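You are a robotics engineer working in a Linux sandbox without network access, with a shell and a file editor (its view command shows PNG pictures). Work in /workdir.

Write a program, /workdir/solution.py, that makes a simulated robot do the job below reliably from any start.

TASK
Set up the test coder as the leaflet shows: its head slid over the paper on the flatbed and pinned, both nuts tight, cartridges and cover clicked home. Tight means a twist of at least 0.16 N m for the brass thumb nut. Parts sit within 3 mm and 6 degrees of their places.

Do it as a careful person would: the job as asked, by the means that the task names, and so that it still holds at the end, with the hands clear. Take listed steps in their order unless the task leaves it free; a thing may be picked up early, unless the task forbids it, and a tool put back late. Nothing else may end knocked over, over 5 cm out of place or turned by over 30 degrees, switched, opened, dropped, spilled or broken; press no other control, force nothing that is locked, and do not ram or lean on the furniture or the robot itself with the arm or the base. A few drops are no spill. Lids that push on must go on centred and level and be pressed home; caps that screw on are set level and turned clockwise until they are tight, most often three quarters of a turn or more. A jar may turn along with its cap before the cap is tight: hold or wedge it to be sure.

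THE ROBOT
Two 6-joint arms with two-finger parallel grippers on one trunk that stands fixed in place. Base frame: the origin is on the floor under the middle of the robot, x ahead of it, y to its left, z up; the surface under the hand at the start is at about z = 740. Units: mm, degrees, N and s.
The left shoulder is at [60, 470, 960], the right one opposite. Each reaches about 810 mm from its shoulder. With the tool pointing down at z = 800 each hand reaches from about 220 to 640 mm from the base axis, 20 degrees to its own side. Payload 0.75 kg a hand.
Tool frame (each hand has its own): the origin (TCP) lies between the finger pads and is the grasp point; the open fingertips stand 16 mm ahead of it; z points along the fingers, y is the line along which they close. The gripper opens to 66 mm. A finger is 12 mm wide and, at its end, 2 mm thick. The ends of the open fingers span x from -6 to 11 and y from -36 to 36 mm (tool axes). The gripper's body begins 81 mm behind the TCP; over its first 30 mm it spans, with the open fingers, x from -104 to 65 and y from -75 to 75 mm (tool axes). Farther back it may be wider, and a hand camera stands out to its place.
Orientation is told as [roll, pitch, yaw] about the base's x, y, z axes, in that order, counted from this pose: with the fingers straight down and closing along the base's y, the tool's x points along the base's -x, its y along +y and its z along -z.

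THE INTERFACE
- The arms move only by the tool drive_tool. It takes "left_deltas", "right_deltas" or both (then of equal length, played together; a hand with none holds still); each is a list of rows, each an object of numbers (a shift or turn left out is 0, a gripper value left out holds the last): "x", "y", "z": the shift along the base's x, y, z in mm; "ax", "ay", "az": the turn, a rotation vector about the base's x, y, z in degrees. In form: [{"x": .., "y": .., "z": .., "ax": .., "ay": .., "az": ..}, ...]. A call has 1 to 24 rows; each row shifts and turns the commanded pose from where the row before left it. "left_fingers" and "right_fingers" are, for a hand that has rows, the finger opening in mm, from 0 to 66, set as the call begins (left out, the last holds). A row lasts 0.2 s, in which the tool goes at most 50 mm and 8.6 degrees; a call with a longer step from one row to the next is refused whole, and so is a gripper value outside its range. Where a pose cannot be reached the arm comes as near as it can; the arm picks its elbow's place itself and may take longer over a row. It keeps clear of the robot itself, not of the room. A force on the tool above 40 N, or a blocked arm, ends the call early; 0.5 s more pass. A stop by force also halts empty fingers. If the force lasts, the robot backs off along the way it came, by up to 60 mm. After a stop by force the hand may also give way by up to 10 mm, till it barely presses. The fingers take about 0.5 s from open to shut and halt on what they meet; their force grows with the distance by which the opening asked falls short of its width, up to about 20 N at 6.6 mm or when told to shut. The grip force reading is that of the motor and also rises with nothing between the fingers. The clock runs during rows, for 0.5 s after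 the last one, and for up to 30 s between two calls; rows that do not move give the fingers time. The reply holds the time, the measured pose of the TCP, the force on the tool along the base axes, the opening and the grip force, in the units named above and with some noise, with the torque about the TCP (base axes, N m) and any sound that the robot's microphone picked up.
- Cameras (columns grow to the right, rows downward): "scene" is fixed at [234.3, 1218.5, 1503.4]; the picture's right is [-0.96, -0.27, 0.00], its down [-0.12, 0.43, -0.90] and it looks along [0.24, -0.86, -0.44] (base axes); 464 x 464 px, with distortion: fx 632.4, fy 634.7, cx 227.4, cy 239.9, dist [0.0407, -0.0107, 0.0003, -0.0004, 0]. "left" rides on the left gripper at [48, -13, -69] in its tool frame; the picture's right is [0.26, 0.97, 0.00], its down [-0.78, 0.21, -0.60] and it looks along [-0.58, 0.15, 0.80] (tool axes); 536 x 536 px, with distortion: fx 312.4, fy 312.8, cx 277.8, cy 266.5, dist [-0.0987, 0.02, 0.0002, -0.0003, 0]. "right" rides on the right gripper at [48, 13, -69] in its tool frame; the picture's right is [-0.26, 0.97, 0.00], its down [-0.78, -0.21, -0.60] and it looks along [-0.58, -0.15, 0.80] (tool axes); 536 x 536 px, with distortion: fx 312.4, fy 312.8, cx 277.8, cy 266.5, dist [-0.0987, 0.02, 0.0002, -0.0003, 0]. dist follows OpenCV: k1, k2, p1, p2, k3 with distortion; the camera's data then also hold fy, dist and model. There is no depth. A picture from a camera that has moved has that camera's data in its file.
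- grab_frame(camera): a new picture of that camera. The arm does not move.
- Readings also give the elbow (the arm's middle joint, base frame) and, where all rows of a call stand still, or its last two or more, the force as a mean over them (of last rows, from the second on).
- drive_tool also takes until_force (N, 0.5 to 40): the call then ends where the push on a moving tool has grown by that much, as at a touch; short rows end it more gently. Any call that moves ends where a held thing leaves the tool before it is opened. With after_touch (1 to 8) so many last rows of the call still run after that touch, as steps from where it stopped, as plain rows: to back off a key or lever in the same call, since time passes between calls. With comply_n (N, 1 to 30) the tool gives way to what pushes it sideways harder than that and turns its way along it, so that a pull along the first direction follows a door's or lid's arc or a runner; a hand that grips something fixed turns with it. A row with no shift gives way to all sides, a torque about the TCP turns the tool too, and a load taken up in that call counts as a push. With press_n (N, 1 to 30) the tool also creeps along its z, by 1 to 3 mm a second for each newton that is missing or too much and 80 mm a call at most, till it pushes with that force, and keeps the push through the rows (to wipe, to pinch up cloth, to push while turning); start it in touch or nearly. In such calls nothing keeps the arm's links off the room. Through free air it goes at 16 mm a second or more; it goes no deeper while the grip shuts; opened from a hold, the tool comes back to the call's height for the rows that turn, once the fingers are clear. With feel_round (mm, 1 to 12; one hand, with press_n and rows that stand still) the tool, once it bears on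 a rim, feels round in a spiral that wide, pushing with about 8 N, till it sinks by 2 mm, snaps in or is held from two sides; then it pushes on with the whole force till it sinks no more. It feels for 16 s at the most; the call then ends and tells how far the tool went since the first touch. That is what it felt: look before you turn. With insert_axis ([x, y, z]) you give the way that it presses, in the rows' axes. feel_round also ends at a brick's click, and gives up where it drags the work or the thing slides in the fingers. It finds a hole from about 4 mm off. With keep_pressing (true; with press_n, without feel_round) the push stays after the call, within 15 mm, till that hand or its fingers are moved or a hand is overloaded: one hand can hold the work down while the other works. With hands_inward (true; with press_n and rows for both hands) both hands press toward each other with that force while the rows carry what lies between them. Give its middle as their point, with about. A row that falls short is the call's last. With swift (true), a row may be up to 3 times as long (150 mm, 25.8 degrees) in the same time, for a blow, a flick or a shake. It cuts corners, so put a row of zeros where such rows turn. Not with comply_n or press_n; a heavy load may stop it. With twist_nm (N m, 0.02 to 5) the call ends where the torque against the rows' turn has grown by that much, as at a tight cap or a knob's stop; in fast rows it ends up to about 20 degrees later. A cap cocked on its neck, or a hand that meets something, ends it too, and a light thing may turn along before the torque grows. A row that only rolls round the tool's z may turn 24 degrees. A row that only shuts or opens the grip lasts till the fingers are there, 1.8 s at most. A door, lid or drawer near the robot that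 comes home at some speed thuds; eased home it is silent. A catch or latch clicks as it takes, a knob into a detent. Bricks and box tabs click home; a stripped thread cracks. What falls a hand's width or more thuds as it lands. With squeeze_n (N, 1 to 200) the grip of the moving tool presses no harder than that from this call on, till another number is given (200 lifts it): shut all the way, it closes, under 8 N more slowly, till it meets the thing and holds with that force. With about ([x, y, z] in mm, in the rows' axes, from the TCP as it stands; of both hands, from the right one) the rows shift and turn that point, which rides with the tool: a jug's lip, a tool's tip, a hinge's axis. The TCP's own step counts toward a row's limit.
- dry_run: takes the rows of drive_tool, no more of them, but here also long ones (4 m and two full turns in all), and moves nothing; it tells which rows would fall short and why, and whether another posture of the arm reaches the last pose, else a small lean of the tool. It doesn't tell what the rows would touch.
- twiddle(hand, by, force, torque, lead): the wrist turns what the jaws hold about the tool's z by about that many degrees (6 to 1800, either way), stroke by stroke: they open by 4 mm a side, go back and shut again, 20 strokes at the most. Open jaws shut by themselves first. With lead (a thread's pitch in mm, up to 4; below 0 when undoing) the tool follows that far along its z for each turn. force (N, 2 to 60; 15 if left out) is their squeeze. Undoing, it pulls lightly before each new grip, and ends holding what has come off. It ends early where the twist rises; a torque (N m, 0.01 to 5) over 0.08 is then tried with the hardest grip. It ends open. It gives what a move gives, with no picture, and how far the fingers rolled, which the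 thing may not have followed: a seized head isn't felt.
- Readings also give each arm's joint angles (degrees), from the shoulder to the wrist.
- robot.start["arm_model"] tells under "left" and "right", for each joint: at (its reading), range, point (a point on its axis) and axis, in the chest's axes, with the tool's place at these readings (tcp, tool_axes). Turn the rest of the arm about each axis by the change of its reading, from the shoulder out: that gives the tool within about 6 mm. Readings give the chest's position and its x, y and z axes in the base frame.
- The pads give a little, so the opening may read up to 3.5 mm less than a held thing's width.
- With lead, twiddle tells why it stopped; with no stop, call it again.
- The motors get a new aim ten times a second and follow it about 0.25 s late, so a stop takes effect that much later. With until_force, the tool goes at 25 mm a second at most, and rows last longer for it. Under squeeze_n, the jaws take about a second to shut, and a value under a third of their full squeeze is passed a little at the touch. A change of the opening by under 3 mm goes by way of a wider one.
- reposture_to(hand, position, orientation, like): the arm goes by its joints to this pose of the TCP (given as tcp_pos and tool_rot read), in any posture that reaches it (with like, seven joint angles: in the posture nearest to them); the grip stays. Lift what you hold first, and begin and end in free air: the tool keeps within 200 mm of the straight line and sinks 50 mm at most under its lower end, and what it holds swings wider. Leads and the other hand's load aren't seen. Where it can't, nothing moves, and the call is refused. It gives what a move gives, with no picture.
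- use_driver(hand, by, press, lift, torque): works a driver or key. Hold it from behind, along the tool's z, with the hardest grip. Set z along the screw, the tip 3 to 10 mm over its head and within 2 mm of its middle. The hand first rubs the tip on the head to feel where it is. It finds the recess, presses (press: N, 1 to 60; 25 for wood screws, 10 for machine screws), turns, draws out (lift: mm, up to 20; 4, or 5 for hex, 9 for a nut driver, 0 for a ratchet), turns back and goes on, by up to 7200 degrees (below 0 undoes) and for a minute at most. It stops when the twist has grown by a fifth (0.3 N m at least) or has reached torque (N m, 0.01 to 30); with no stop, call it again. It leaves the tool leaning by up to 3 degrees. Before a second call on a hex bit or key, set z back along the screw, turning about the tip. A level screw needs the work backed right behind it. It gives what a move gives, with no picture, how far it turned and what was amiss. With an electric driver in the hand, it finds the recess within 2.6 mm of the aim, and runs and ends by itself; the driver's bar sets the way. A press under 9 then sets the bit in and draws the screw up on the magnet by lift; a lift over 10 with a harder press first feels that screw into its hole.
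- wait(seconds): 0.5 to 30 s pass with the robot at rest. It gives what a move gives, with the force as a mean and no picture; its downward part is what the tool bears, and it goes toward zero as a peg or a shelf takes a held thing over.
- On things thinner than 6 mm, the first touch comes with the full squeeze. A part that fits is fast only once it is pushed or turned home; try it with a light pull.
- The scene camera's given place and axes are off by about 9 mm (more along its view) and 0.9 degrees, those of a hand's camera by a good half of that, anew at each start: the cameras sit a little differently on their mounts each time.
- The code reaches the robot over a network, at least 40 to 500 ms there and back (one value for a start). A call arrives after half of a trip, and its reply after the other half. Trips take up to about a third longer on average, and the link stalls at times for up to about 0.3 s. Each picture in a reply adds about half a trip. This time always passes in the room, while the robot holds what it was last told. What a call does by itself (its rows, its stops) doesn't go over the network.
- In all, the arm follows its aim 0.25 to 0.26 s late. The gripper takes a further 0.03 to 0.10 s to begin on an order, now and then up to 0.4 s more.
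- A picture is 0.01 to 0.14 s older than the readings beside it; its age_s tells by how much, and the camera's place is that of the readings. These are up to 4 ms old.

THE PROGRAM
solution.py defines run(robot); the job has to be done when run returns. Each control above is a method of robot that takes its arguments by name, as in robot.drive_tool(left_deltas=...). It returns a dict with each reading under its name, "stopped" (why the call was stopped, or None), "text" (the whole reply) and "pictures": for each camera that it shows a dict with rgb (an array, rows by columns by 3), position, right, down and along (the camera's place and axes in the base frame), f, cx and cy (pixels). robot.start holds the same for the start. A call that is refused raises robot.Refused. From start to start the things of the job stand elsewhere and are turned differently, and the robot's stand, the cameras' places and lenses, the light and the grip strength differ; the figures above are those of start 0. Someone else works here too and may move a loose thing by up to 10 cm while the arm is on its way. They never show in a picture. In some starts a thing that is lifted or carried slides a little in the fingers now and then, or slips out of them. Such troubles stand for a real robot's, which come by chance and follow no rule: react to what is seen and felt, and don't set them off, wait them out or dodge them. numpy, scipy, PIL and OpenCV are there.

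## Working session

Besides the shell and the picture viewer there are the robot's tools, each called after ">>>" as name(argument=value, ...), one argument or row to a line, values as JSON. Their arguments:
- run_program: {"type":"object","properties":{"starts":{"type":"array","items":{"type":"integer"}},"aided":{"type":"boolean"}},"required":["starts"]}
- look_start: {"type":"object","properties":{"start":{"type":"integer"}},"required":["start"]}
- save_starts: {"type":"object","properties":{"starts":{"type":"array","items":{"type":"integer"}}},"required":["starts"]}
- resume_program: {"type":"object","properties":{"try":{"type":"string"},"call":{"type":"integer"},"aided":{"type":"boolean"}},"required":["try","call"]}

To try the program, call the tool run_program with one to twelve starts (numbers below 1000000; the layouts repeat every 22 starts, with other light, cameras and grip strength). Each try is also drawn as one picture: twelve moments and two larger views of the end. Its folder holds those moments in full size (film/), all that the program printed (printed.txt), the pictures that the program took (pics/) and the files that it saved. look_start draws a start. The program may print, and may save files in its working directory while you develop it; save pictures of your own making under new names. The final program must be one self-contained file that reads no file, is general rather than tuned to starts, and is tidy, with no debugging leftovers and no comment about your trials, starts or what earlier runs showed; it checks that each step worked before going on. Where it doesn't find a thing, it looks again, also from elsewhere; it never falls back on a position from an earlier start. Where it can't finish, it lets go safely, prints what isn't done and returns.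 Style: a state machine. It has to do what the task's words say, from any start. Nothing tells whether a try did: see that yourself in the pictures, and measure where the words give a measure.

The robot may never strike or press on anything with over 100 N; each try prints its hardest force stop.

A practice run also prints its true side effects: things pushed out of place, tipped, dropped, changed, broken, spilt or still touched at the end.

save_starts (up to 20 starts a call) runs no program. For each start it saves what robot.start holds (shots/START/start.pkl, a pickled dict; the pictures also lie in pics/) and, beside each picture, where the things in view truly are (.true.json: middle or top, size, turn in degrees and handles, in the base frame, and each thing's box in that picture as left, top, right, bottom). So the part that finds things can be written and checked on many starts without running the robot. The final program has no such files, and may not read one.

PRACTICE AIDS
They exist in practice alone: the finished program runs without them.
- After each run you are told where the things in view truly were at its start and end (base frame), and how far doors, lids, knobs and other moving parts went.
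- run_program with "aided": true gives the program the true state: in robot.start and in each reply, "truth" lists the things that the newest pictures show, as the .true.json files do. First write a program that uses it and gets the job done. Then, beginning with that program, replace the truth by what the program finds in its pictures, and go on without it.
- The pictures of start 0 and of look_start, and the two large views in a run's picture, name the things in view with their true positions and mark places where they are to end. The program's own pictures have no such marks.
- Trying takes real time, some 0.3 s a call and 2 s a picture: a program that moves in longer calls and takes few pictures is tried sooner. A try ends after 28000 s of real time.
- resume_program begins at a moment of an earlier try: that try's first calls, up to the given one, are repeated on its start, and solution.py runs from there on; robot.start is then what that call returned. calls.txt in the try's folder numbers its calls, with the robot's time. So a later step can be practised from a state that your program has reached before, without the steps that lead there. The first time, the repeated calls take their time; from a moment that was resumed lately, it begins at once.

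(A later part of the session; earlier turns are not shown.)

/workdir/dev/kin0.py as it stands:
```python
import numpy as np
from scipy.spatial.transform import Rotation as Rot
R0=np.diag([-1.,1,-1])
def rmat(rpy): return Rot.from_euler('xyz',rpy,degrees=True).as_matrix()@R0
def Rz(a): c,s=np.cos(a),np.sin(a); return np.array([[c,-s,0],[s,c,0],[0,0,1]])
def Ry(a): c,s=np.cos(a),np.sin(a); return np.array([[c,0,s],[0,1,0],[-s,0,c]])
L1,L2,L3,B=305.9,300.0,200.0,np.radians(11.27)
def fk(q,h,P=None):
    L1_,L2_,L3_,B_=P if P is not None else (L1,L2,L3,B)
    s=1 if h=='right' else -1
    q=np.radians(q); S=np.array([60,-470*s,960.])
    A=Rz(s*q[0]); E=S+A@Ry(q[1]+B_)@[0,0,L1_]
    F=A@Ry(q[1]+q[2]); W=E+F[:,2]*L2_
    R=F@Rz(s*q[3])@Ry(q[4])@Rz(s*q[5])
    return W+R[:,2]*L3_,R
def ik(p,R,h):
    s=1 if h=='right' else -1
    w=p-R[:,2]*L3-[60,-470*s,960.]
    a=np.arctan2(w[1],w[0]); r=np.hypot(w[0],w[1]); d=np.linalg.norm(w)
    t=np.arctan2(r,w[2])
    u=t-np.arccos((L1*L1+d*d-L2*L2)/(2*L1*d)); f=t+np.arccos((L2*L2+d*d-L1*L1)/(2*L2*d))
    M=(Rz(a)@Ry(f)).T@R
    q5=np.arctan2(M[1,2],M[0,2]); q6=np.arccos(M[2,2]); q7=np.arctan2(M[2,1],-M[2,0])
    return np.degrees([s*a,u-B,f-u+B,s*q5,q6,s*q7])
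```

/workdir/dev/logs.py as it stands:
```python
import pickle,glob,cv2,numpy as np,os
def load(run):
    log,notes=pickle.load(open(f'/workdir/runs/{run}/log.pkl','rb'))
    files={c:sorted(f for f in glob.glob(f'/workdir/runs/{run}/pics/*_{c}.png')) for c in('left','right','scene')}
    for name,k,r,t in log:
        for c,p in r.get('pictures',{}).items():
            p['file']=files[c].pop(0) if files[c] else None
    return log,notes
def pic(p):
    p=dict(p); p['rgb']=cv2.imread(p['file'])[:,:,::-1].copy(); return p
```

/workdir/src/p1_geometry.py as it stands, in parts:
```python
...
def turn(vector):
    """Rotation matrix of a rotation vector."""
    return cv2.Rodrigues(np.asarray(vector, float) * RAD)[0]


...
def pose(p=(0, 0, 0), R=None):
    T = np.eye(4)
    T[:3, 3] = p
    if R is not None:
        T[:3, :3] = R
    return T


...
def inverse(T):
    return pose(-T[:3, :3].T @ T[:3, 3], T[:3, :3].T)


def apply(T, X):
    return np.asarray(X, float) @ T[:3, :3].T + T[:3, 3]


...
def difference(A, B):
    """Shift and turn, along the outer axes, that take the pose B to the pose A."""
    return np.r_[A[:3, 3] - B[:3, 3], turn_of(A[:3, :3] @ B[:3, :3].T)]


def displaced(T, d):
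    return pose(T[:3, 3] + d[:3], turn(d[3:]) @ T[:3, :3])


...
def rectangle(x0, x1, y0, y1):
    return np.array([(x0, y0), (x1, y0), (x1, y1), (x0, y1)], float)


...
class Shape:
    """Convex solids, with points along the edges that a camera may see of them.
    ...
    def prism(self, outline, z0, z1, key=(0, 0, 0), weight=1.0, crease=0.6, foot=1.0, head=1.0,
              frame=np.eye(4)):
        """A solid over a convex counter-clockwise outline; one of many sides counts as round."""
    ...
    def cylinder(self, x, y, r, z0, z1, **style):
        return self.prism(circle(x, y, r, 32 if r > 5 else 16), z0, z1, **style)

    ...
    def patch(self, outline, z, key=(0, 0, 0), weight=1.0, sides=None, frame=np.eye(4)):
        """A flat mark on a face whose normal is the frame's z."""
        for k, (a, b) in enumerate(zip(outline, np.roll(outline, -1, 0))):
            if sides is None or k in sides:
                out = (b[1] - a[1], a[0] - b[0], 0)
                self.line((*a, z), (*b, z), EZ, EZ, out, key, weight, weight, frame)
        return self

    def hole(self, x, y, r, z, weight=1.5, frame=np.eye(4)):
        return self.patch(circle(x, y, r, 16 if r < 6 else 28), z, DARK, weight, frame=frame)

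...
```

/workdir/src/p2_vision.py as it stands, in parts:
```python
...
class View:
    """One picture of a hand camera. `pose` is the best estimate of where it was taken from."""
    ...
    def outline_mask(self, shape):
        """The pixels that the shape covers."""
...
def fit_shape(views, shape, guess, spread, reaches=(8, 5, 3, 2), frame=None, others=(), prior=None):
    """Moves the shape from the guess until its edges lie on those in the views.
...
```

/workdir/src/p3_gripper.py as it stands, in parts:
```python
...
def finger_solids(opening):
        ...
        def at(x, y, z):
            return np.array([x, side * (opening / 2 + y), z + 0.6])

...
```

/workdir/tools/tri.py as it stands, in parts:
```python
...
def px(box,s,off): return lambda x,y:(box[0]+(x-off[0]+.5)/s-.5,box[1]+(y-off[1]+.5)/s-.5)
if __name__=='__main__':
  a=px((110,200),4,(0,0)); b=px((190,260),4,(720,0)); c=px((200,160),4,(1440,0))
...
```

```bash
cd /workdir; cat > src/p4_things.py <<'EOF'
from p3_gripper import *  # local
# ---------------------------------------------------------------------------------------------
# The coder. Its frame has the origin on the table, under the paper's middle line, with x away
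# from the robot. All planning is done in this frame.
# ---------------------------------------------------------------------------------------------

BED = 22.9
STUD_X, DOWEL_X, STUD_Y, STUD_TOP = -54.6, -22.6, 61.1, 47.0
FORK_X, FORK_TOP = -96.7, 44.6
RAIL_X, CARRIAGE_TOP = 114.8, 121.7
HOLDER_X, HOLDER_TOP, BAY_FLOOR, BAY_PITCH = 34.4, 68.6, 33.0, 24.05
RING_Y, RING_TOP = 57.15, 64.1
RACK_X, RACK_Y, RACK_TOP = 120.4, -250.2, 14.6
HEAD_PARKED = 145.3

ALONG_Y = pose(R=turn((90, 0, 0)))
FACING_ROBOT = pose(R=np.array([[0, 0, -1], [-1, 0, 0], [0, 1, 0]]))


def coder_frame():
    """The flatbed with its paper, studs, forks and rail, and the rack beside it."""
    s = Shape(4.0)
    s.box(-114.8, 132, -129, 229.6, 0, 22, weight=0.2, crease=0, head=0)
    s.patch(rectangle(-110.9, 94.1, 49.2, 222.3), BED, weight=0.6, sides=(1, 2, 3))
    s.patch(rectangle(-110.9, 94.1, -122.3, -49.2), BED, weight=0.6, sides=(0, 1, 3))
    s.patch(rectangle(-113.4, 130, -49.2, 49.2), BED, (0.7, 0.6, -0.3), sides=(0, 2))
    for k in range(5):
        x = -110.8 + 52.1 * k
        s.patch(rectangle(x, x + 46, -43.4, 43.4), BED, (-0.3, -0.1, 0.95), 1.2, None if k < 4 else (3,))
    for side in (1, -1):
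        s.cylinder(STUD_X, side * STUD_Y, 2.9, BED, STUD_TOP, weight=0.5, crease=0, head=0)
        s.cylinder(DOWEL_X, side * STUD_Y, 2.9, BED, 34, weight=0.5, crease=0, head=0)
        s.box(FORK_X - 10.9, FORK_X + 10.9, *sorted((side * 61.55, side * 65.05)), BED, 38.5, crease=0.3)
        for way in (1, -1):
            prong = np.array([(4.6, BED), (10.9, BED), (10.9, FORK_TOP), (7.2, FORK_TOP), (4.6, 40.9)])
            s.prism((prong * (way, 1) + (FORK_X, 0))[::way], *sorted((side * 53.27, side * 61.05)),
                    crease=0.3, frame=ALONG_Y)
            s.box(*sorted((61.5 + way * 5.3, 61.5 + way * 11.8)), *sorted((RACK_Y + side * 52, RACK_Y + side * 60)),
                  1, 22.6, weight=0.5, crease=0.3, foot=0)
    s.cylinder(152, 43, 22, -57, 57, weight=0, frame=ALONG_Y)
    s.box(100.4, 128.7, 216.8, 228.1, 22, 116.5, weight=0.6, crease=0.2, foot=0)
    s.box(100.4, 128.7, -127.6, -116.6, 22, 116.5, weight=0.6, crease=0.2, foot=0)
    s.box(104.6, 125, -120, 220, 79.3, 110.4).hole(RAIL_X, 0, 4.46, 110.4)
    s.box(101.3, 139.4, RACK_Y - 75, RACK_Y + 75, 0, RACK_TOP, foot=0)
    s.hole(RACK_X, RACK_Y + 40, 4.55, RACK_TOP).hole(RACK_X, RACK_Y - 40, 9.4, RACK_TOP)
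    s.patch(rectangle(39.4, 101.3, RACK_Y - 75, RACK_Y + 75), 1, DARK, 0.5, (0, 2, 3))
    return s


def coder_head():
    """The carriage with the cartridge holder and the ring, standing over the paper."""
    s = Shape(3.0)
    s.box(94.6, 134.8, -31.7, 31.7, 113, CARRIAGE_TOP, foot=0).hole(RAIL_X, 0, 4.46, CARRIAGE_TOP)
    s.box(94.6, 103.5, -31.7, 31.7, 44, 114, weight=0.6, crease=0.3, head=0)
    s.box(126, 134.8, -31.7, 31.7, 70, 114, weight=0)
    s.box(57, 96, -19.8, 19.8, 48, 63.8, weight=0.5, crease=0.3, foot=0)
    s.box(10.05, 58.75, -38.4, 38.4, BAY_FLOOR, HOLDER_TOP, foot=0.3)
    for y in (-BAY_PITCH, 0, BAY_PITCH):
        s.patch(rectangle(HOLDER_X - 20.55, HOLDER_X + 20.55, y - 10.47, y + 10.47), HOLDER_TOP, DARK)
        s.patch(rectangle(y - 10.75, y + 10.75, 52, 67.3), -10.05, BRIGHT, 0.6, (1, 2, 3), FACING_ROBOT)
    s.cylinder(HOLDER_X, RING_Y, 14.55, 51.4, RING_TOP, weight=0.6, crease=0.4, foot=0.3)
    return s.hole(HOLDER_X, RING_Y, 9.36, RING_TOP, 0.8)
EOF
cat > tools/cal2.py <<'EOF'
from tri import *
from p4_things import *
D=pickle.load(open('dev/cal1.pkl','rb')); M=coder_frame()+coder_head().at(pose((0,HEAD_PARKED,0)))
for o in D:
    v=View(pic(o['pic'])); v.pose=o['mount']; v.blind=cv2.dilate(v.outline_mask(finger_solids(66)).astype(np.uint8),np.ones((7,7)))>0; v.pose=o['cam']
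    F=fit_shape([v],M,o['T0'],[20,20,20,5,5,5],(4,3,2,2),frame=pose(v.eye)); o['cam']=o['T0']@inverse(F.pose)@v.pose; o['share']=F.share; o['cov']=F.covariance
print(np.percentile([o['share'] for o in D],[0,10,50,100]), np.median([np.sqrt(np.diag(o['cov'])) for o in D],0))
pickle.dump(D,open('dev/cal2.pkl','wb'))
EOF
time python tools/cal2.py; python -c "
import pickle;d=pickle.load(open('shots/0/start.pkl','rb'));print(d['arm_model']['left']);print([k for k in d])"
```

```text
[0.78 0.87 0.91 0.96] [0.47 0.39 0.35 0.09 0.13 0.06]
{'at': [56.16, 36.51, 0.0, 46.98, 0.04, 97.48, 55.78], 'range': [[-175.0, 175.0], [-104.0, 70.0], [0.0, 0.0], [2.0, 178.0], [-175.0, 175.0], [-105.0, 126.0], [-175.0, 175.0]], 'point': [[60.0, 470.0, -48.1], [60.0, 470.0, 0.0], [60.0, 470.0, 0.0], [186.1, 282.0, 205.7], [296.7, 116.9, 228.3], [352.0, 34.4, 239.7], [351.0, 35.8, 134.9]], 'axis': [[0.0, 0.0, -1.0], [0.8306, 0.5569, 0.0], [0.0, 0.0, 0.0], [0.8306, 0.5569, 0.0], [-0.5533, 0.8253, -0.1133], [0.8307, 0.5568, -0.0007], [0.01, -0.0137, 0.9999]], 'slides': [False, False, False, False, False, False, False], 'tcp': [350.1, 37.1, 40.0], 'tool_axes': [[-0.9999, 0.0058, 0.0093], [0.0059, 0.9999, 0.0136], [-0.0092, 0.0137, -0.9999]]}
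['stopped', 'text', 'time_s', 'left_tcp_pos', 'left_tool_rot', 'left_contact_force', 'left_moment', 'left_gripper_width', 'left_grip_force', 'left_joint angles', 'left_elbow', 'right_tcp_pos', 'right_tool_rot', 'right_contact_force', 'right_moment', 'right_gripper_width', 'right_grip_force', 'right_joint angles', 'right_elbow', 'chest position', 'chest axes', 'pictures', 'arm_model']
real	0m22.310s
user	0m21.386s
sys	0m0.750s
```

```bash
cd /workdir; cat > tools/cal3.py <<'EOF'
from tri import *
from kin0 import Rz,Ry
from scipy.optimize import least_squares
D=pickle.load(open('dev/cal2.pkl','rb'))
L1,L2,L3,B=305.9,300.05,199.8,np.radians(11.22)
def chain(q,h):
    s=1 if h=='right' else -1; q=np.radians(q); S=np.array([60,-470*s,960.])
    A=Rz(s*q[0]); E=S+A@Ry(q[1]+B)@[0,0,L1]; F=A@Ry(q[1]+q[2]); W=E+F[:,2]*L2; G=F@Rz(s*q[3]); R=G@Ry(q[4])@Rz(s*q[5]); P=W+R[:,2]*L3
    ax=[s*EZ,A[:,1],A[:,1],s*F[:,2],G[:,1],s*R[:,2]]; at=[S,S,E,W,W,W]
    return pose(P,R),np.array(ax),np.array(at)
def grav(q,h):
    T,ax,at=chain(q,h); S,E,W=at[1],at[2],at[3]; C=apply(T,(-8,0,-125))
    ms=[(.8,S+.68*(E-S),2),(.8,E+.55*(W-E),4),(.8,C,6)]
    return np.array([sum(m*9.81e-3*np.cross(c-at[j],-EZ)@ax[j] for m,c,n in ms if j<n) for j in range(6)])
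for o in D:
    o['q']=np.delete(o['r'][o['h']+'_joint angles'],2); o['g']=grav(o['q'],o['h']); o['dir']=np.tanh((o['cmd'][2]-o['cmd'][3])/1.0)
    o['chest']=pose(np.array(o['r']['chest position'])-[0,0,960],np.array(o['r']['chest axes']).T) if 'chest position' in o['r'] else None
keys=sorted({(o['s'],o['h']) for o in D})
if __name__=='__main__':
  print([k for k in D[0]['r']]); print(np.std([difference(o['tool'],chain(o['q'],o['h'])[0]) for o in D],0))
  def run(use):
    def res(x,pr=False):
        out=[]; sh=x[:18].reshape(3,6); per=x[18:].reshape(len(keys),18)
        for o in D:
            p=per[keys.index((o['s'],o['h']))]
            dq=p[:6]+use[0]*sh[0]*o['g']+use[1]*sh[1]*o['dir']+use[2]*sh[2]*np.tanh(o['g']/.05)
            T,ax,at=chain(o['q'],o['h']); T1=chain(o['q']+dq,o['h'])[0]@inverse(T)@o['tool']
            tool=displaced(T1,np.r_[p[12:15]*use[3],0,0,0]); true=o['cam']@inverse(displaced(o['mount'],p[6:12]))
            out.append(difference(true,tool))
        out=np.array(out)
        if pr: print(use,'rms',out.std(0)); print(sh*np.array(use[:3])[:,None]); return per,out
        return np.r_[(out/[1,1,1,.2,.2,.2]).ravel(),sh.ravel()/3,(per/np.r_[[3]*6,.7,.7,.7,.3,.3,.3,[1]*6]).ravel()]
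    x=np.zeros(18+18*len(keys)); 
    for it in range(2):
        r=res(x); J=np.stack([(res(x+1e-3*e)-r)/1e-3 for e in np.eye(len(x))],1); x=x-np.linalg.lstsq(J,r,rcond=None)[0]
    return res(x,True)
  run((0,0,0,1)); per,out=run((1,1,1,1)); print(per[:,:15])
EOF
time python tools/cal3.py
```

```text
['stopped', 'text', 'time_s', 'left_tcp_pos', 'left_tool_rot', 'left_contact_force', 'left_moment', 'left_gripper_width', 'left_grip_force', 'left_joint angles', 'left_elbow', 'right_tcp_pos', 'right_tool_rot', 'right_contact_force', 'right_moment', 'right_gripper_width', 'right_grip_force', 'right_joint angles', 'right_elbow', "left joints allow a turn about the tool's z of", 'chest position', 'chest axes', 'truth', 'pictures']
[0.39 0.33 0.44 0.07 0.09 0.1 ]
(0, 0, 0, 1) rms [0.33 0.34 0.46 0.09 0.1  0.07]
[[0. 0. 0. 0. 0. 0.]
 [0. 0. 0. 0. 0. 0.]
 [0. 0. 0. 0. 0. 0.]]
(1, 1, 1, 1) rms [0.33 0.33 0.46 0.09 0.1  0.07]
[[ 0.    0.01 -0.16  0.   -0.14 -0.16]
 [ 0.   -0.01 -0.01 -0.    0.01 -0.  ]
 [ 0.   -0.01  0.38 -0.    0.03  0.03]]
[[ 1.14  0.33 -0.26 -3.32 -0.38  0.75  0.46 -0.21  0.29 -0.02 -0.03  0.01 -1.76 -1.6   0.15]
 [-0.59 -0.19 -0.25  1.67  1.03 -1.93  0.57  0.02 -0.33 -0.15  0.08  0.    0.77 -0.9  -0.53]
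 [ 0.35  0.17  0.27 -1.26 -0.83  1.1   0.75 -0.14  0.04 -0.   -0.06 -0.03 -2.18 -0.85  0.23]
 [-2.   -0.24  0.1   4.77  2.49 -0.43  0.75 -0.55 -0.99 -0.04 -0.02  0.11  3.57 -2.4   0.18]
 [-0.38  0.28 -0.45  0.15  2.23 -3.41  0.65 -0.22 -0.16 -0.27  0.15  0.04  3.53 -0.83  0.9 ]
 [ 0.49 -0.24  0.5  -1.22 -0.58 -0.59  0.61  0.39 -0.87  0.07  0.04 -0.05  0.24  0.33  0.64]
 [-0.13  0.29 -0.32 -0.38  1.73 -0.73  0.53  0.22 -0.06 -0.02 -0.12 -0.06  2.5  -0.19  1.12]
 [-0.38 -0.41  0.78  1.26 -1.37 -0.28  0.38  0.14 -0.09  0.01 -0.07 -0.01 -1.5  -0.73 -0.1 ]]
real	1m12.045s
user	1m11.756s
sys	0m0.140s
```

```bash
cd /workdir; cat > tools/cal4.py <<'EOF'
from cal3 import *
from kin0 import ik
import matplotlib
EOF
python -c "import matplotlib" ; cat > tools/cal4.py <<'EOF'
from cal3 import *
from kin0 import ik
for k in keys:
    E=[o for o in D if (o['s'],o['h'])==k]
    import kin0
    q=np.array([ik(o['tool'][:3,3],o['tool'][:3,:3],k[1]) for o in E]); e=q-np.array([o['cmd'][2] for o in E]); mv=np.array([o['cmd'][2]-o['cmd'][3] for o in E]); g=np.array([o['g'] for o in E])
    s=f'{k} '
    for j in range(6):
        m=np.abs(mv[:,j])>1.9; d=np.sign(mv[m,j]); A=np.c_[np.ones(m.sum()),-d]
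        if j in(1,2,4): A=np.c_[-d,g[m,j],-d*(np.abs(g[m,j])-np.abs(g[:,j]).mean()),np.ones(m.sum())]
        c=np.linalg.lstsq(A,e[m,j],rcond=None)[0]; s+=f'| {c} {np.std(e[m,j]-A@c):.2f}'
    print(s)
print(np.array([o['g'] for o in D]).min(0),np.array([o['g'] for o in D]).max(0))
print(np.c_[e,np.sign(mv)*np.minimum(np.abs(mv),9),g[:,[1,2,4]]])
print(np.array([o['r'][k[1]+'_contact_force'] for o in E]).T)
EOF
python tools/cal4.py
```

```text
(2, 'left') | [-0.13  0.02] 0.33| [ 0.93  0.16  0.14 -0.79] 0.52| [  0.32   3.76   0.36 -12.86] 0.63| [0.58 0.02] 1.18| [ 0.68 -3.34  0.31  0.98] 0.97| [-0.3  -0.22] 1.12
(2, 'right') | [-0.04 -0.  ] 0.29| [0.63 0.04 0.18 0.29] 0.40| [ 0.17  1.01  0.6  -3.66] 0.76| [ 0.02 -0.22] 0.74| [ 0.48 -3.85  1.42  0.92] 0.97| [-0.08  0.02] 0.56
(7, 'left') | [-0.35 -0.09] 0.36| [ 0.92  0.5   0.09 -3.48] 0.74| [  0.09   4.61   5.74 -16.99] 1.25| [0.76 0.8 ] 1.00| [  0.81 -25.91  23.92   2.02] 0.88| [-0.64 -0.51] 1.09
(7, 'right') | [-0.22  0.08] 0.29| [ 0.87  0.41 -0.15 -2.56] 0.36| [ 0.31 -1.45 -2.62  5.3 ] 0.69| [0.07 0.32] 1.10| [ 0.12 -3.47  5.34  0.42] 0.62| [-0.14 -0.09] 1.10
(9, 'left') | [0.05 0.04] 0.39| [ 0.67  0.17  0.19 -0.75] 0.47| [ 0.23  0.73 -0.04 -2.48] 0.75| [-0.05  0.5 ] 0.95| [0.22 0.14 2.05 0.83] 0.81| [ 0.03 -0.38] 0.76
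(9, 'right') | [-0.15  0.01] 0.30| [ 0.76  0.63 -0.02 -4.63] 0.74| [-0.11 -1.23  0.47  4.2 ] 1.60| [0.33 0.52] 0.93| [ 0.69 -9.38 -2.78  1.95] 1.41| [-0.15 -0.25] 0.90
(10, 'left') | [-0.02  0.15] 0.39| [ 0.67 -0.25  0.21  2.59] 0.39| [ 0.44  0.53 -0.22 -2.29] 0.81| [0.61 0.38] 1.52| [ 0.47  3.18 -2.48  0.67] 0.87| [-0.58 -0.56] 1.34
(10, 'right') | [0.02 0.12] 0.28| [ 0.85  0.27  0.07 -1.78] 0.38| [ 0.28  0.73  1.27 -2.18] 0.75| [0.04 0.44] 0.78| [ 0.36 -2.97 -1.78  0.46] 0.82| [-0.09 -0.2 ] 0.65
[ 0.    3.61  3.07 -0.3  -0.2  -0.03] [0.   9.44 3.83 0.25 0.33 0.03]
[[-0.26  0.24 -0.47  0.25  2.47 -0.15  9.    9.   -9.    9.   -9.   -9.    8.21  3.59  0.13]
 [-0.22  0.8   0.51  0.31 -0.43 -0.07  4.47 -7.73  4.64 -9.    9.    9.    7.48  3.46  0.01]
 [-0.04 -0.67  1.74  0.47 -0.73 -0.08  9.    9.   -9.   -9.   -3.58 -2.47  8.44  3.77  0.16]
 [-0.22  1.02  0.49  0.55 -0.37 -0.49 -5.4  -9.    9.    4.46 -9.   -9.    7.46  3.64  0.18]
 [-0.21  1.2   0.89  1.02  0.15 -0.49 -2.   -3.   -2.   -3.   -3.   -3.    7.45  3.61  0.17]
 [-0.23 -0.45  0.44  0.67 -0.3  -0.92  2.    3.    2.    3.    3.    3.    7.37  3.69  0.2 ]
 [-0.   -0.77  1.31  0.23 -0.62 -0.33  9.    7.2  -9.   -9.    9.    9.    7.9   3.61  0.05]
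 [ 0.58 -0.38  0.74 -1.29  0.26  0.43 -6.48  9.   -8.94  9.    4.04  9.    8.51  3.48 -0.07]
 [ 0.1   0.42  0.71  0.27 -0.3   0.07 -3.06 -9.    9.   -9.   -9.   -9.    6.45  3.31  0.22]
 [ 0.46 -0.35  0.78 -1.3   0.04  0.98 -8.28  9.   -9.    9.    9.    9.    8.75  3.7   0.13]
 [ 0.33  1.35  0.86 -0.98  0.39  1.   -2.   -3.   -2.   -3.   -3.   -3.    8.82  3.66  0.11]
 [ 0.44 -0.37  0.21 -1.48  0.05  0.95  2.    3.    2.    3.    3.    3.    8.76  3.72  0.14]
 [-0.62  0.57 -0.14  1.86 -0.07 -1.88  9.   -9.    9.   -9.   -9.   -9.    5.68  3.36  0.22]
 [ 0.11 -0.47  1.17 -0.12 -0.54  0.   -9.    9.   -9.    9.    9.    9.    8.25  3.7   0.25]
 [ 0.14 -0.55  1.29  0.09 -0.81 -0.16  9.    3.7  -9.   -9.    9.    6.38  8.61  3.79  0.17]
 [-0.04 -0.41  0.98 -0.02 -0.28  0.15 -2.23  8.5  -8.    8.15  9.   -2.07  9.03  3.62  0.  ]
 [-0.13  1.12  1.44  0.18 -0.28 -0.13 -2.   -3.   -2.   -3.   -3.   -3.    9.09  3.58 -0.02]
 [-0.15 -0.79  0.98  0.08 -0.9  -0.27  2.    3.    2.    3.    3.    3.    9.02  3.63  0.01]
 [-0.65  2.25 -1.6   1.41  2.02 -0.92  1.26 -8.27  9.   -9.   -9.   -9.    8.67  3.62  0.06]
 [ 0.45  0.69 -1.11 -1.3   1.62  0.52 -9.    7.07 -9.    9.    9.    9.    9.08  3.67  0.02]]
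[[ -6.6   6.5  -6.1   6.4   1.9  -2.5  -4.2  -6.4   5.9  -7.6   1.1  -0.7   4.   -7.3  -6.3  -7.5   1.6   0.6   8.2 -10.7]
 [ -4.9   6.7  -7.5   7.6   1.6  -2.8  -6.9  -8.2   6.1  -6.5   1.4  -1.    6.1  -7.  -10.3 -10.5   0.9   0.5  11.2  -9. ]
 [  0.8  -1.4  -0.5   0.3  -3.7   0.5  -1.6  -1.6  -1.5  -1.3  -4.1   1.8  -1.5   0.2  -0.5  -1.5  -3.5   1.7  -0.8  -3.8]]Traceback (most recent call last):
  File "<string>", line 1, in <module>
    import matplotlib
ModuleNotFoundError: No module named 'matplotlib'
```

```bash
cd /workdir; cat > tools/cal4.py <<'EOF'
from cal3 import *
from kin0 import ik,fk
for k in keys:
    E=[o for o in D if (o['s'],o['h'])==k]; h=k[1]
    q=np.array([ik(o['tool'][:3,3],o['tool'][:3,:3],h) for o in E]); mv=np.array([o['cmd'][2]-o['cmd'][3] for o in E]); g=np.array([o['g'] for o in E]); d=np.clip(mv/1.5,-1,1)
    aim=[fk(o['cmd'][2],h) for o in E]
    def res(x):
        qc=np.array([ik(p+x[:3],R@turn(x[3:6]),h) for p,R in aim])
        return (q-qc+d*x[6:12]-g*np.array([0,x[12],x[13],x[14],x[14],0]))
    r=least_squares(lambda x:res(x).ravel(),np.zeros(15),loss='soft_l1',f_scale=.2); print(k,r.x,res(r.x).std(0))
print(np.c_[res(r.x),d])
EOF
python tools/cal4.py
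```

```text
(2, 'left') [ 0.31  0.64  8.53  0.88 -0.62 -0.04  0.02  0.89  0.46  0.11  0.27  0.26  0.16  0.11  0.39] [0.16 0.29 0.45 0.16 0.31 0.23]
(2, 'right') [ 0.18  0.33  8.71 -0.53 -0.94 -0.1   0.08  0.72  0.16  0.11  0.18  0.21  0.17  0.09  0.56] [0.11 0.32 0.39 0.13 0.21 0.16]
(7, 'left') [ 0.94  0.33 10.66  1.29 -0.56  0.   -0.03  0.85  0.38  0.14  0.16  0.1   0.14  0.16  0.6 ] [0.16 0.2  0.25 0.14 0.2  0.16]
(7, 'right') [ 1.15  0.09  5.93 -0.79 -0.8   0.02  0.14  0.76  0.38  0.12  0.19  0.17  0.15  0.1   1.09] [0.12 0.16 0.28 0.2  0.19 0.32]
(9, 'left') [-0.12 -0.34  6.11  0.72 -0.67  0.03  0.04  0.73  0.32  0.17  0.12  0.19  0.13  0.17  0.58] [0.13 0.26 0.41 0.14 0.26 0.29]
(9, 'right') [ 0.3  -0.22  9.7  -1.04 -0.75 -0.09  0.04  0.92  0.27  0.11  0.2   0.14  0.18  0.07  0.64] [0.14 0.35 0.54 0.11 0.31 0.19]
(10, 'left') [ 0.25 -0.73  9.01  1.   -0.64 -0.01  0.1   0.75  0.4   0.16  0.17  0.12  0.15  0.11  0.51] [0.11 0.27 0.2  0.1  0.21 0.16]
(10, 'right') [ 0.62  1.31  5.68 -0.59 -0.86 -0.04  0.03  0.83  0.32  0.17  0.14  0.09  0.1   0.22  0.35] [0.11 0.14 0.23 0.11 0.21 0.11]
[[ 0.02 -0.05  0.01  0.02  0.17 -0.1   1.    1.   -1.    1.   -1.   -1.  ]
 [-0.13 -0.06 -0.07 -0.16  0.05  0.08  1.   -1.    1.   -1.    1.    1.  ]
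 [ 0.1  -0.11  0.47 -0.15 -0.47  0.12  1.    1.   -1.   -1.   -1.   -1.  ]
 [-0.03 -0.06  0.1  -0.1  -0.46  0.06 -1.   -1.    1.    1.   -1.   -1.  ]
 [-0.02  0.12 -0.12  0.02  0.07  0.06 -1.   -1.   -1.   -1.   -1.   -1.  ]
 [ 0.02  0.13  0.04  0.03 -0.1  -0.2   1.    1.    1.    1.    1.    1.  ]
 [ 0.04 -0.04  0.07 -0.04 -0.05 -0.09  1.    1.   -1.   -1.    1.    1.  ]
 [ 0.14 -0.17  0.38 -0.14 -0.15 -0.09 -1.    1.   -1.    1.    1.    1.  ]
 [ 0.02 -0.33  0.09  0.15 -0.05 -0.01 -1.   -1.    1.   -1.   -1.   -1.  ]
 [ 0.03 -0.02  0.02  0.05  0.04  0.05 -1.    1.   -1.    1.    1.    1.  ]
 [-0.11  0.01  0.12  0.02  0.11 -0.1  -1.   -1.   -1.   -1.   -1.   -1.  ]
 [ 0.07 -0.03  0.09 -0.13  0.05  0.02  1.    1.    1.    1.    1.    1.  ]
 [-0.19 -0.14 -0.36 -0.01  0.01  0.02  1.   -1.    1.   -1.   -1.   -1.  ]
 [ 0.08  0.18 -0.31 -0.24  0.17  0.28 -1.    1.   -1.    1.    1.    1.  ]
 [ 0.22  0.05 -0.11 -0.29 -0.13  0.08  1.    1.   -1.   -1.    1.    1.  ]
 [-0.03  0.31 -0.57 -0.04  0.47  0.11 -1.    1.   -1.    1.    1.   -1.  ]
 [-0.12  0.18 -0.1  -0.18  0.19 -0.17 -1.   -1.   -1.   -1.   -1.   -1.  ]
 [-0.07 -0.06  0.07  0.07 -0.16 -0.14  1.    1.    1.    1.    1.    1.  ]
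 [-0.3   0.13 -0.16  0.06 -0.02 -0.01  0.84 -1.    1.   -1.   -1.   -1.  ]
 [-0.01 -0.08  0.08 -0.03  0.04  0.05 -1.    1.   -1.    1.    1.    1.  ]]
```

```bash
cd /workdir; cat > tools/cal5.py <<'EOF'
from cal3 import *
from kin0 import ik,fk
def series(run,h):
    log,notes=load(run); r0=log[0][2]; p=np.array(r0[h+'_tcp_pos']); R=rmat(r0[h+'_tool_rot']); out=[]
    for a,k,r,t in log[1:]:
        if a not in('drive_tool','wait'): continue
        for row in k.get(h+'_deltas',[]):
            p=p+[row.get(c,0) for c in 'xyz']; R=turn([row.get(c,0) for c in('ax','ay','az')])@R
        if a=='wait' or h+'_deltas' in k:
            q=ik(np.array(r[h+'_tcp_pos']),rmat(r[h+'_tool_rot']),h); T,ax,at=chain(q,h); F=np.array(r[h+'_contact_force']); Mo=np.array(r[h+'_moment'])
            tau=(ax*(np.cross(T[:3,3]-at,F)/1000+Mo)).sum(1); out.append((p,R,q,tau,grav(q,h),r['time_s'],a))
    return out
if __name__=='__main__':
 for run in ('007_start20','008_start2','008_start7','008_start9','008_start10'):
  for h in('left','right'):
    S=series(run,h)
    if len(S)<10: continue
    q=np.array([s[2] for s in S]); tau=np.array([s[3] for s in S]); g=np.array([s[4] for s in S])
    def res(x):
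        qc=np.array([ik(s[0]+x[:3],s[1]@turn(x[3:6]),h) for s in S])
        return qc-q+tau*x[6:12]+g*np.array([0,x[12],x[13],x[14],x[14],0])
    r=least_squares(lambda x:res(x).ravel(),np.zeros(15),loss='soft_l1',f_scale=.1); print(run,h,len(S),r.x,np.median(np.abs(res(r.x)),0)*1.5,np.percentile(np.abs(tau),85,0))
EOF
python tools/cal5.py; python - <<'EOF'
import sys; sys.path.insert(0,'dev')
from logs import *
log,n=load('007_start20'); print(log[30][2]['text']); print(log[30][1])
EOF
```

```text
Traceback (most recent call last):
  File "/workdir/tools/cal5.py", line 16, in <module>
    S=series(run,h)
  File "/workdir/tools/cal5.py", line 4, in series
    log,notes=load(run); r0=log[0][2]; p=np.array(r0[h+'_tcp_pos']); R=rmat(r0[h+'_tool_rot']); out=[]
              ~~~~^^^^^
  File "/workdir/dev/logs.py", line 3, in load
    log,notes=pickle.load(open(f'/workdir/runs/{run}/log.pkl','rb'))
    ^^^^^^^^^
ValueError: too many values to unpack (expected 2)
Traceback (most recent call last):
  File "<stdin>", line 3, in <module>
  File "/workdir/dev/logs.py", line 3, in load
    log,notes=pickle.load(open(f'/workdir/runs/{run}/log.pkl','rb'))
    ^^^^^^^^^
ValueError: too many values to unpack (expected 2)
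```

```bash
cd /workdir; sed -i "s/for run in ('007_start20','008_start2'/for run in ('008_start2'/" tools/cal5.py; python tools/cal5.py; python - <<'EOF'
import sys; sys.path.insert(0,'dev')
from logs import *
log,n=load('008_start2'); print(log[31][2]['text']); print(log[31][1]); print(log[32][2]['text'][:600]); print({k:v for k,v in log[32][2]['pictures'].items()})
EOF
tail -45 runs/007_start20/solution.py
```

```text
008_start2 left 33 [ 0.75 -0.83  6.68  0.91 -0.67 -0.   -0.03  0.59  0.25  0.19 -0.25  3.82  0.1   0.19  1.04] [0.15 0.48 0.34 0.16 0.29 0.2 ] [0.48 1.69 2.48 0.2  1.63 0.07]
008_start2 right 34 [ 0.16  0.6   6.77 -0.48 -0.9  -0.03  0.12  0.54  0.13  0.68  0.01  2.27  0.1   0.09  1.36] [0.17 0.71 0.45 0.14 0.26 0.25] [0.34 1.28 2.5  0.16 1.84 0.05]
008_start7 left 33 [ 1.21  0.24 10.03  1.22 -0.59 -0.09  0.16  0.56  0.16  0.81 -0.03  2.05  0.09  0.16  1.16] [0.13 0.56 0.26 0.13 0.23 0.12] [0.44 1.57 2.38 0.18 1.78 0.04]
008_start7 right 32 [ 1.14  1.01  4.59 -0.68 -0.77  0.01 -0.1   0.6   0.29  0.62 -0.01  0.94  0.07  0.16  1.48] [0.14 0.45 0.22 0.17 0.21 0.27] [0.51 1.69 1.92 0.15 1.36 0.06]
008_start9 left 36 [-0.38  0.51  6.52  0.73 -0.63 -0.02 -0.03  0.56  0.16  0.65 -0.01  2.38  0.13  0.11  1.01] [0.13 0.83 0.32 0.18 0.26 0.26] [0.64 1.41 2.36 0.25 1.64 0.05]
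008_start9 right 34 [ 0.69  0.72  8.64 -1.04 -0.75 -0.08  0.06  0.48  0.24  0.06 -0.01  2.93  0.11  0.17  0.6 ] [0.13 0.84 0.49 0.18 0.45 0.23] [0.76 2.   2.53 0.25 2.05 0.04]
008_start10 left 34 [ 0.74 -1.32  7.87  1.01 -0.69  0.06  0.07  0.5   0.18  0.51 -0.02  4.42  0.11  0.14  1.17] [0.17 0.21 0.27 0.13 0.25 0.18] [0.55 1.75 2.54 0.19 1.8  0.06]
008_start10 right 33 [ 0.28  0.74  6.04 -0.57 -0.82 -0.01  0.    0.41  0.16  0.6  -0.04  1.56  0.08  0.12  0.88] [0.12 1.02 0.3  0.22 0.24 0.16] [0.39 1.81 2.87 0.21 2.13 0.06]
time_s: 40.7
left_tcp_pos: [360.4, 144.7, 922.0]
left_tool_rot: [22.9, -12.7, -67.1]
left_contact_force: [-3.1, 5.4, -1.5]
left_moment: [-0.13, -0.1, -0.14]
left_gripper_width: 66.0
left_grip_force: 0.0
left_joint angles: [56.2, 11.5, 0.0, 106.5, -27.4, 48.6, 7.6]
left_elbow: [126.4, 372.1, 1242.8]
right_tcp_pos: [341.2, -468.9, 1092.3]
right_tool_rot: [0.4, 0.2, -0.1]
right_contact_force: [2.6, 0.8, 0.2]
right_moment: [0.0, -0.03, 0.02]
right_gripper_width: 65.8
right_grip_force: 0.1
right_joint angles: [0.0, -14.4, 0.0, 99.3, 0.4, 95.3, 0.1]
right_elbow: [43.6, -469.7, 1264.8]
left joints allow a turn about the tool's z of: [180.0, -160.0]
chest position: [-0.1, -0.2, 959.9]
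chest axes: [[1.0, 0.0, 0.0], [0.0, 1.0, 0.0], [0.0, 0.0, 1.0]]
{'left_deltas': [{'x': 0.590002812089665, 'y': 1.860233521008169, 'z': -0.8406957523354777, 'ax': 3.3900817479848104, 'ay': -2.1498127039588266, 'az': -6.484642675948202}, {'x': 0.6178930114760988, 'y': 1.8699405035458625, 'z': -0.7994557866218202, 'ax': 3.4122637505396023, 'ay': -2.0732717988717906, 'az': -6.49413537190426}, {'x': 0.645383234077201, 'y': 1.8787602229915166, 'z': -0.7577440779607514, 'ax': 3.435368321891435, 'ay': -1.9964613178455575, 'az': -6.502181727295343}, {'x': 0.6724573217949228, 'y': 1.8866914487695823, 'z': -0.7155781320433334, 'ax': 3.459381063203374, 'ay': -1.9194115922059793, 'az': -6.508766485663816}, {'x': 0.6990993167605666, 'y': 1.8937333859987575, 'z': -0.6729756642829443, 'ax': 3.4842870267079618, 'ay': -1.8421529800610246, 'az': -6.5138750005391515}, {'x': 0.7252934693607358, 'y': 1.8998856756100366, 'z': -0.6299545915103408, 'ax': 3.5100707228805574, 'ay': -1.764715851228834, 'az': -6.517493242469582}, {'x': 0.7510242461710845, 'y': 1.905148394242218, 'z': -0.5865330235806141, 'ax': 3.5367161278898527, 'ay': -1.6871305721670502, 'az': -6.519607805763619}, {'x': 0.7762763377969577, 'y': 1.9095220539111324, 'z': -0.5427292548883997, 'ax': 3.564206691320834, 'ay': -1.6094274909119128, 'az': -6.520205914937649}, {'x': 0.8010346666124519, 'y': 1.9130076014604072, 'z': -0.4985617558129434, 'ax': 3.5925253441688225, 'ay': -1.5316369220334565, 'az': -6.5192754308671725}, {'x': 0.8252843943995458, 'y': 1.9156064177847014, 'z': -0.4540491640759683, 'ax': 3.6216545070987793, 'ay': -1.4537891316164582, 'az': -6.516804856638773}, {'x': 0.8490109298778634, 'y': 1.9173203168349175, 'z': -0.40921027603337734, 'ax': 3.6515760989683694, 'ay': -1.3759143222729329, 'az': -6.512783343100182},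 {'x': 0.872199936126151, 'y': 1.9181515443980572, 'z': -0.36406403789362685, 'ax': 3.6822715456090918, 'ay': -1.2980426181955202, 'az': -6.507200694106212}, {'x': 0.8948373378876227, 'y': 1.918102776658472, 'z': -0.3186295368776655, 'ax': 3.71372178886317, 'ay': -1.2202040502583775, 'az': -6.500047371457928}, {'x': 0.9169093287588339, 'y': 1.917177118537353, 'z': -0.2729259923111158, 'ax': 3.7459072958707496, 'ay': -1.1424285411738666, 'az': -6.491314499533259}, {'x': 0.938402378255546, 'y': 1.9153781018123652, 'z': -0.22697274666722933, 'ax': 3.7788080686044023, 'ay': -1.0647458907124365, 'az': -6.48099386960691}, {'x': 0.9593032387548988, 'y': 1.912709683019898, 'z': -0.18078925655561306, 'ax': 3.812403653645426, 'ay': -0.9871857609933163, 'az': -6.469077943857313}, {'x': 0.9795989523066737, 'y': 1.9091762411388515, 'z': -0.13439508366127484, 'ax': 3.8466731521989166, 'ay': -0.9097776618537642, 'az': -6.455559859059937}, {'x': 0.9992768573147259, 'y': 1.9047825750577658, 'z': -0.08780988564683412, 'ax': 3.881595230341479, 'ay': -0.8325509363042847, 'az': -6.440433429964159}, {'x': 1.0183245950800597, 'y': 1.8995339008278336, 'z': -0.04105340701028126, 'ax': 3.917148129498128, 'ay': -0.7555347460772902, 'az': -6.423693152353253}, {'x': 1.0367301162070817, 'y': 1.8934358487017562, 'z': 0.005854530087731291, 'ax': 3.953309677143089, 'ay': -0.6787580572768187, 'az': -6.405334205785924}, {'x': 1.0544816868660405, 'y': 1.886494459960062, 'z': 0.052894035029112274, 'ax': 3.990057297719252, 'ay': -0.6022496261365978, 'az': -6.385352456017805}, {}]}
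taken
{'left': {'position': array([301.8, 184.9, 968.6]), 'right': array([0.6916, 0.6523, 0.3102]), 'down': array([ 0.202 , -0.587 ,  0.7841]), 'along': array([ 0.6935, -0.4795, -0.5377]), 'f': 312.4, 'cx': 277.8, 'cy': 266.5, 'fy': 312.8, 'dist': array([-0.0987,  0.02  ,  0.0002, -0.0003,  0.    ]), 'model': 'radial', 'age_s': 0.126, 'file': '/workdir/runs/008_start2/pics/038_left.png'}}
        s.r=robot; s.last=robot.start; s.log=[]
    def pose(s,h): return np.array(s.last[h+'_tcp_pos']),rmat(s.last[h+'_tool_rot'])
    def drive(s,h,rows,**k):
        s.last=s.r.drive_tool(**{h+'_deltas':rows},**k); return s.last
    def go(s,h,p,rpy,step=40,astep=7,**k):
        p0,Ra=s.pose(h); d=np.array(p,float)-p0
        rv=Rot.from_matrix(rmat(rpy)@Ra.T).as_rotvec(degrees=True)
        n=int(max(1,np.ceil(np.linalg.norm(d)/step),np.ceil(np.linalg.norm(rv)/astep)))
        row=dict(zip(['x','y','z','ax','ay','az'],[float(v)/n for v in [*d,*rv]]))
        while n>0:
            m=min(n,24); s.drive(h,[row]*m,**k); n-=m
        print('go',h,p,rpy,'->',s.last[h+'_tcp_pos'],s.last[h+'_tool_rot'],s.last[h+'_contact_force'],s.last['stopped'],s.last['time_s'],list(s.last.get('pictures',{})))
    def snap(s,c):
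        r=s.r.grab_frame(camera=c); return r
def run(robot):
    d=Dev(robot); L=[]
    def rec(tag,r):
        L.append((tag,{k:v for k,v in r.items() if k!='pictures'})); d.last=r
    def mv(rows,**k):
        lr=[dict(x=r.get('x',0),y=-r.get('y',0),z=r.get('z',0),ax=-r.get('ax',0),ay=r.get('ay',0),az=-r.get('az',0)) for r in rows]
        t=time.time(); r=robot.drive_tool(right_deltas=rows,left_deltas=lr,**k); rec(rows,r); L[-1][1]['real']=time.time()-t
    rec([],robot.start)
    mv([{}]); mv([{}])
    mv([dict(x=10,y=-5,z=-10)]*6)
    for i in range(2): rec([],robot.wait(seconds=2))
    for ax in ['x','y','z']:
        for s in (1,-1,1):
            for i in range(8): mv([{ax:2.0*s}])
    for ax in ['ax','ay','az']:
        for s in (1,-1):
            for i in range(5): mv([{ax:0.8*s}])
    rng=np.random.default_rng(0); cur=np.zeros(6)
    for i in range(30):
        t=rng.uniform(-1,1,6)*[70,60,50,20,20,40]; t[1]-=30
        dd=t-cur; cur=t
        n=int(np.ceil(max(np.linalg.norm(dd[:3])/30,np.linalg.norm(dd[3:])/7)))
        mv([dict(zip(['x','y','z','ax','ay','az'],map(float,dd/n)))]*n)
        mv([{}]*3)
    pickle.dump(L,open('log.pkl','wb'))
    d.go('right',[330,-200,1000],[0,0,0]); d.go('left',[330,200,1000],[0,0,0])
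    d.go('right',[330,-100,1000],[0,0,0])
    d.go('left',[330,130,1040],[0,-45,-90]); d.snap('left')
    d.go('right',[330,-100,1000],[0,0,90]); d.snap('left')
    d.go('right',[330,-100,1000],[0,0,180]); d.snap('left')
    d.go('right',[330,-100,950],[0,0,180]); d.snap('left')
```

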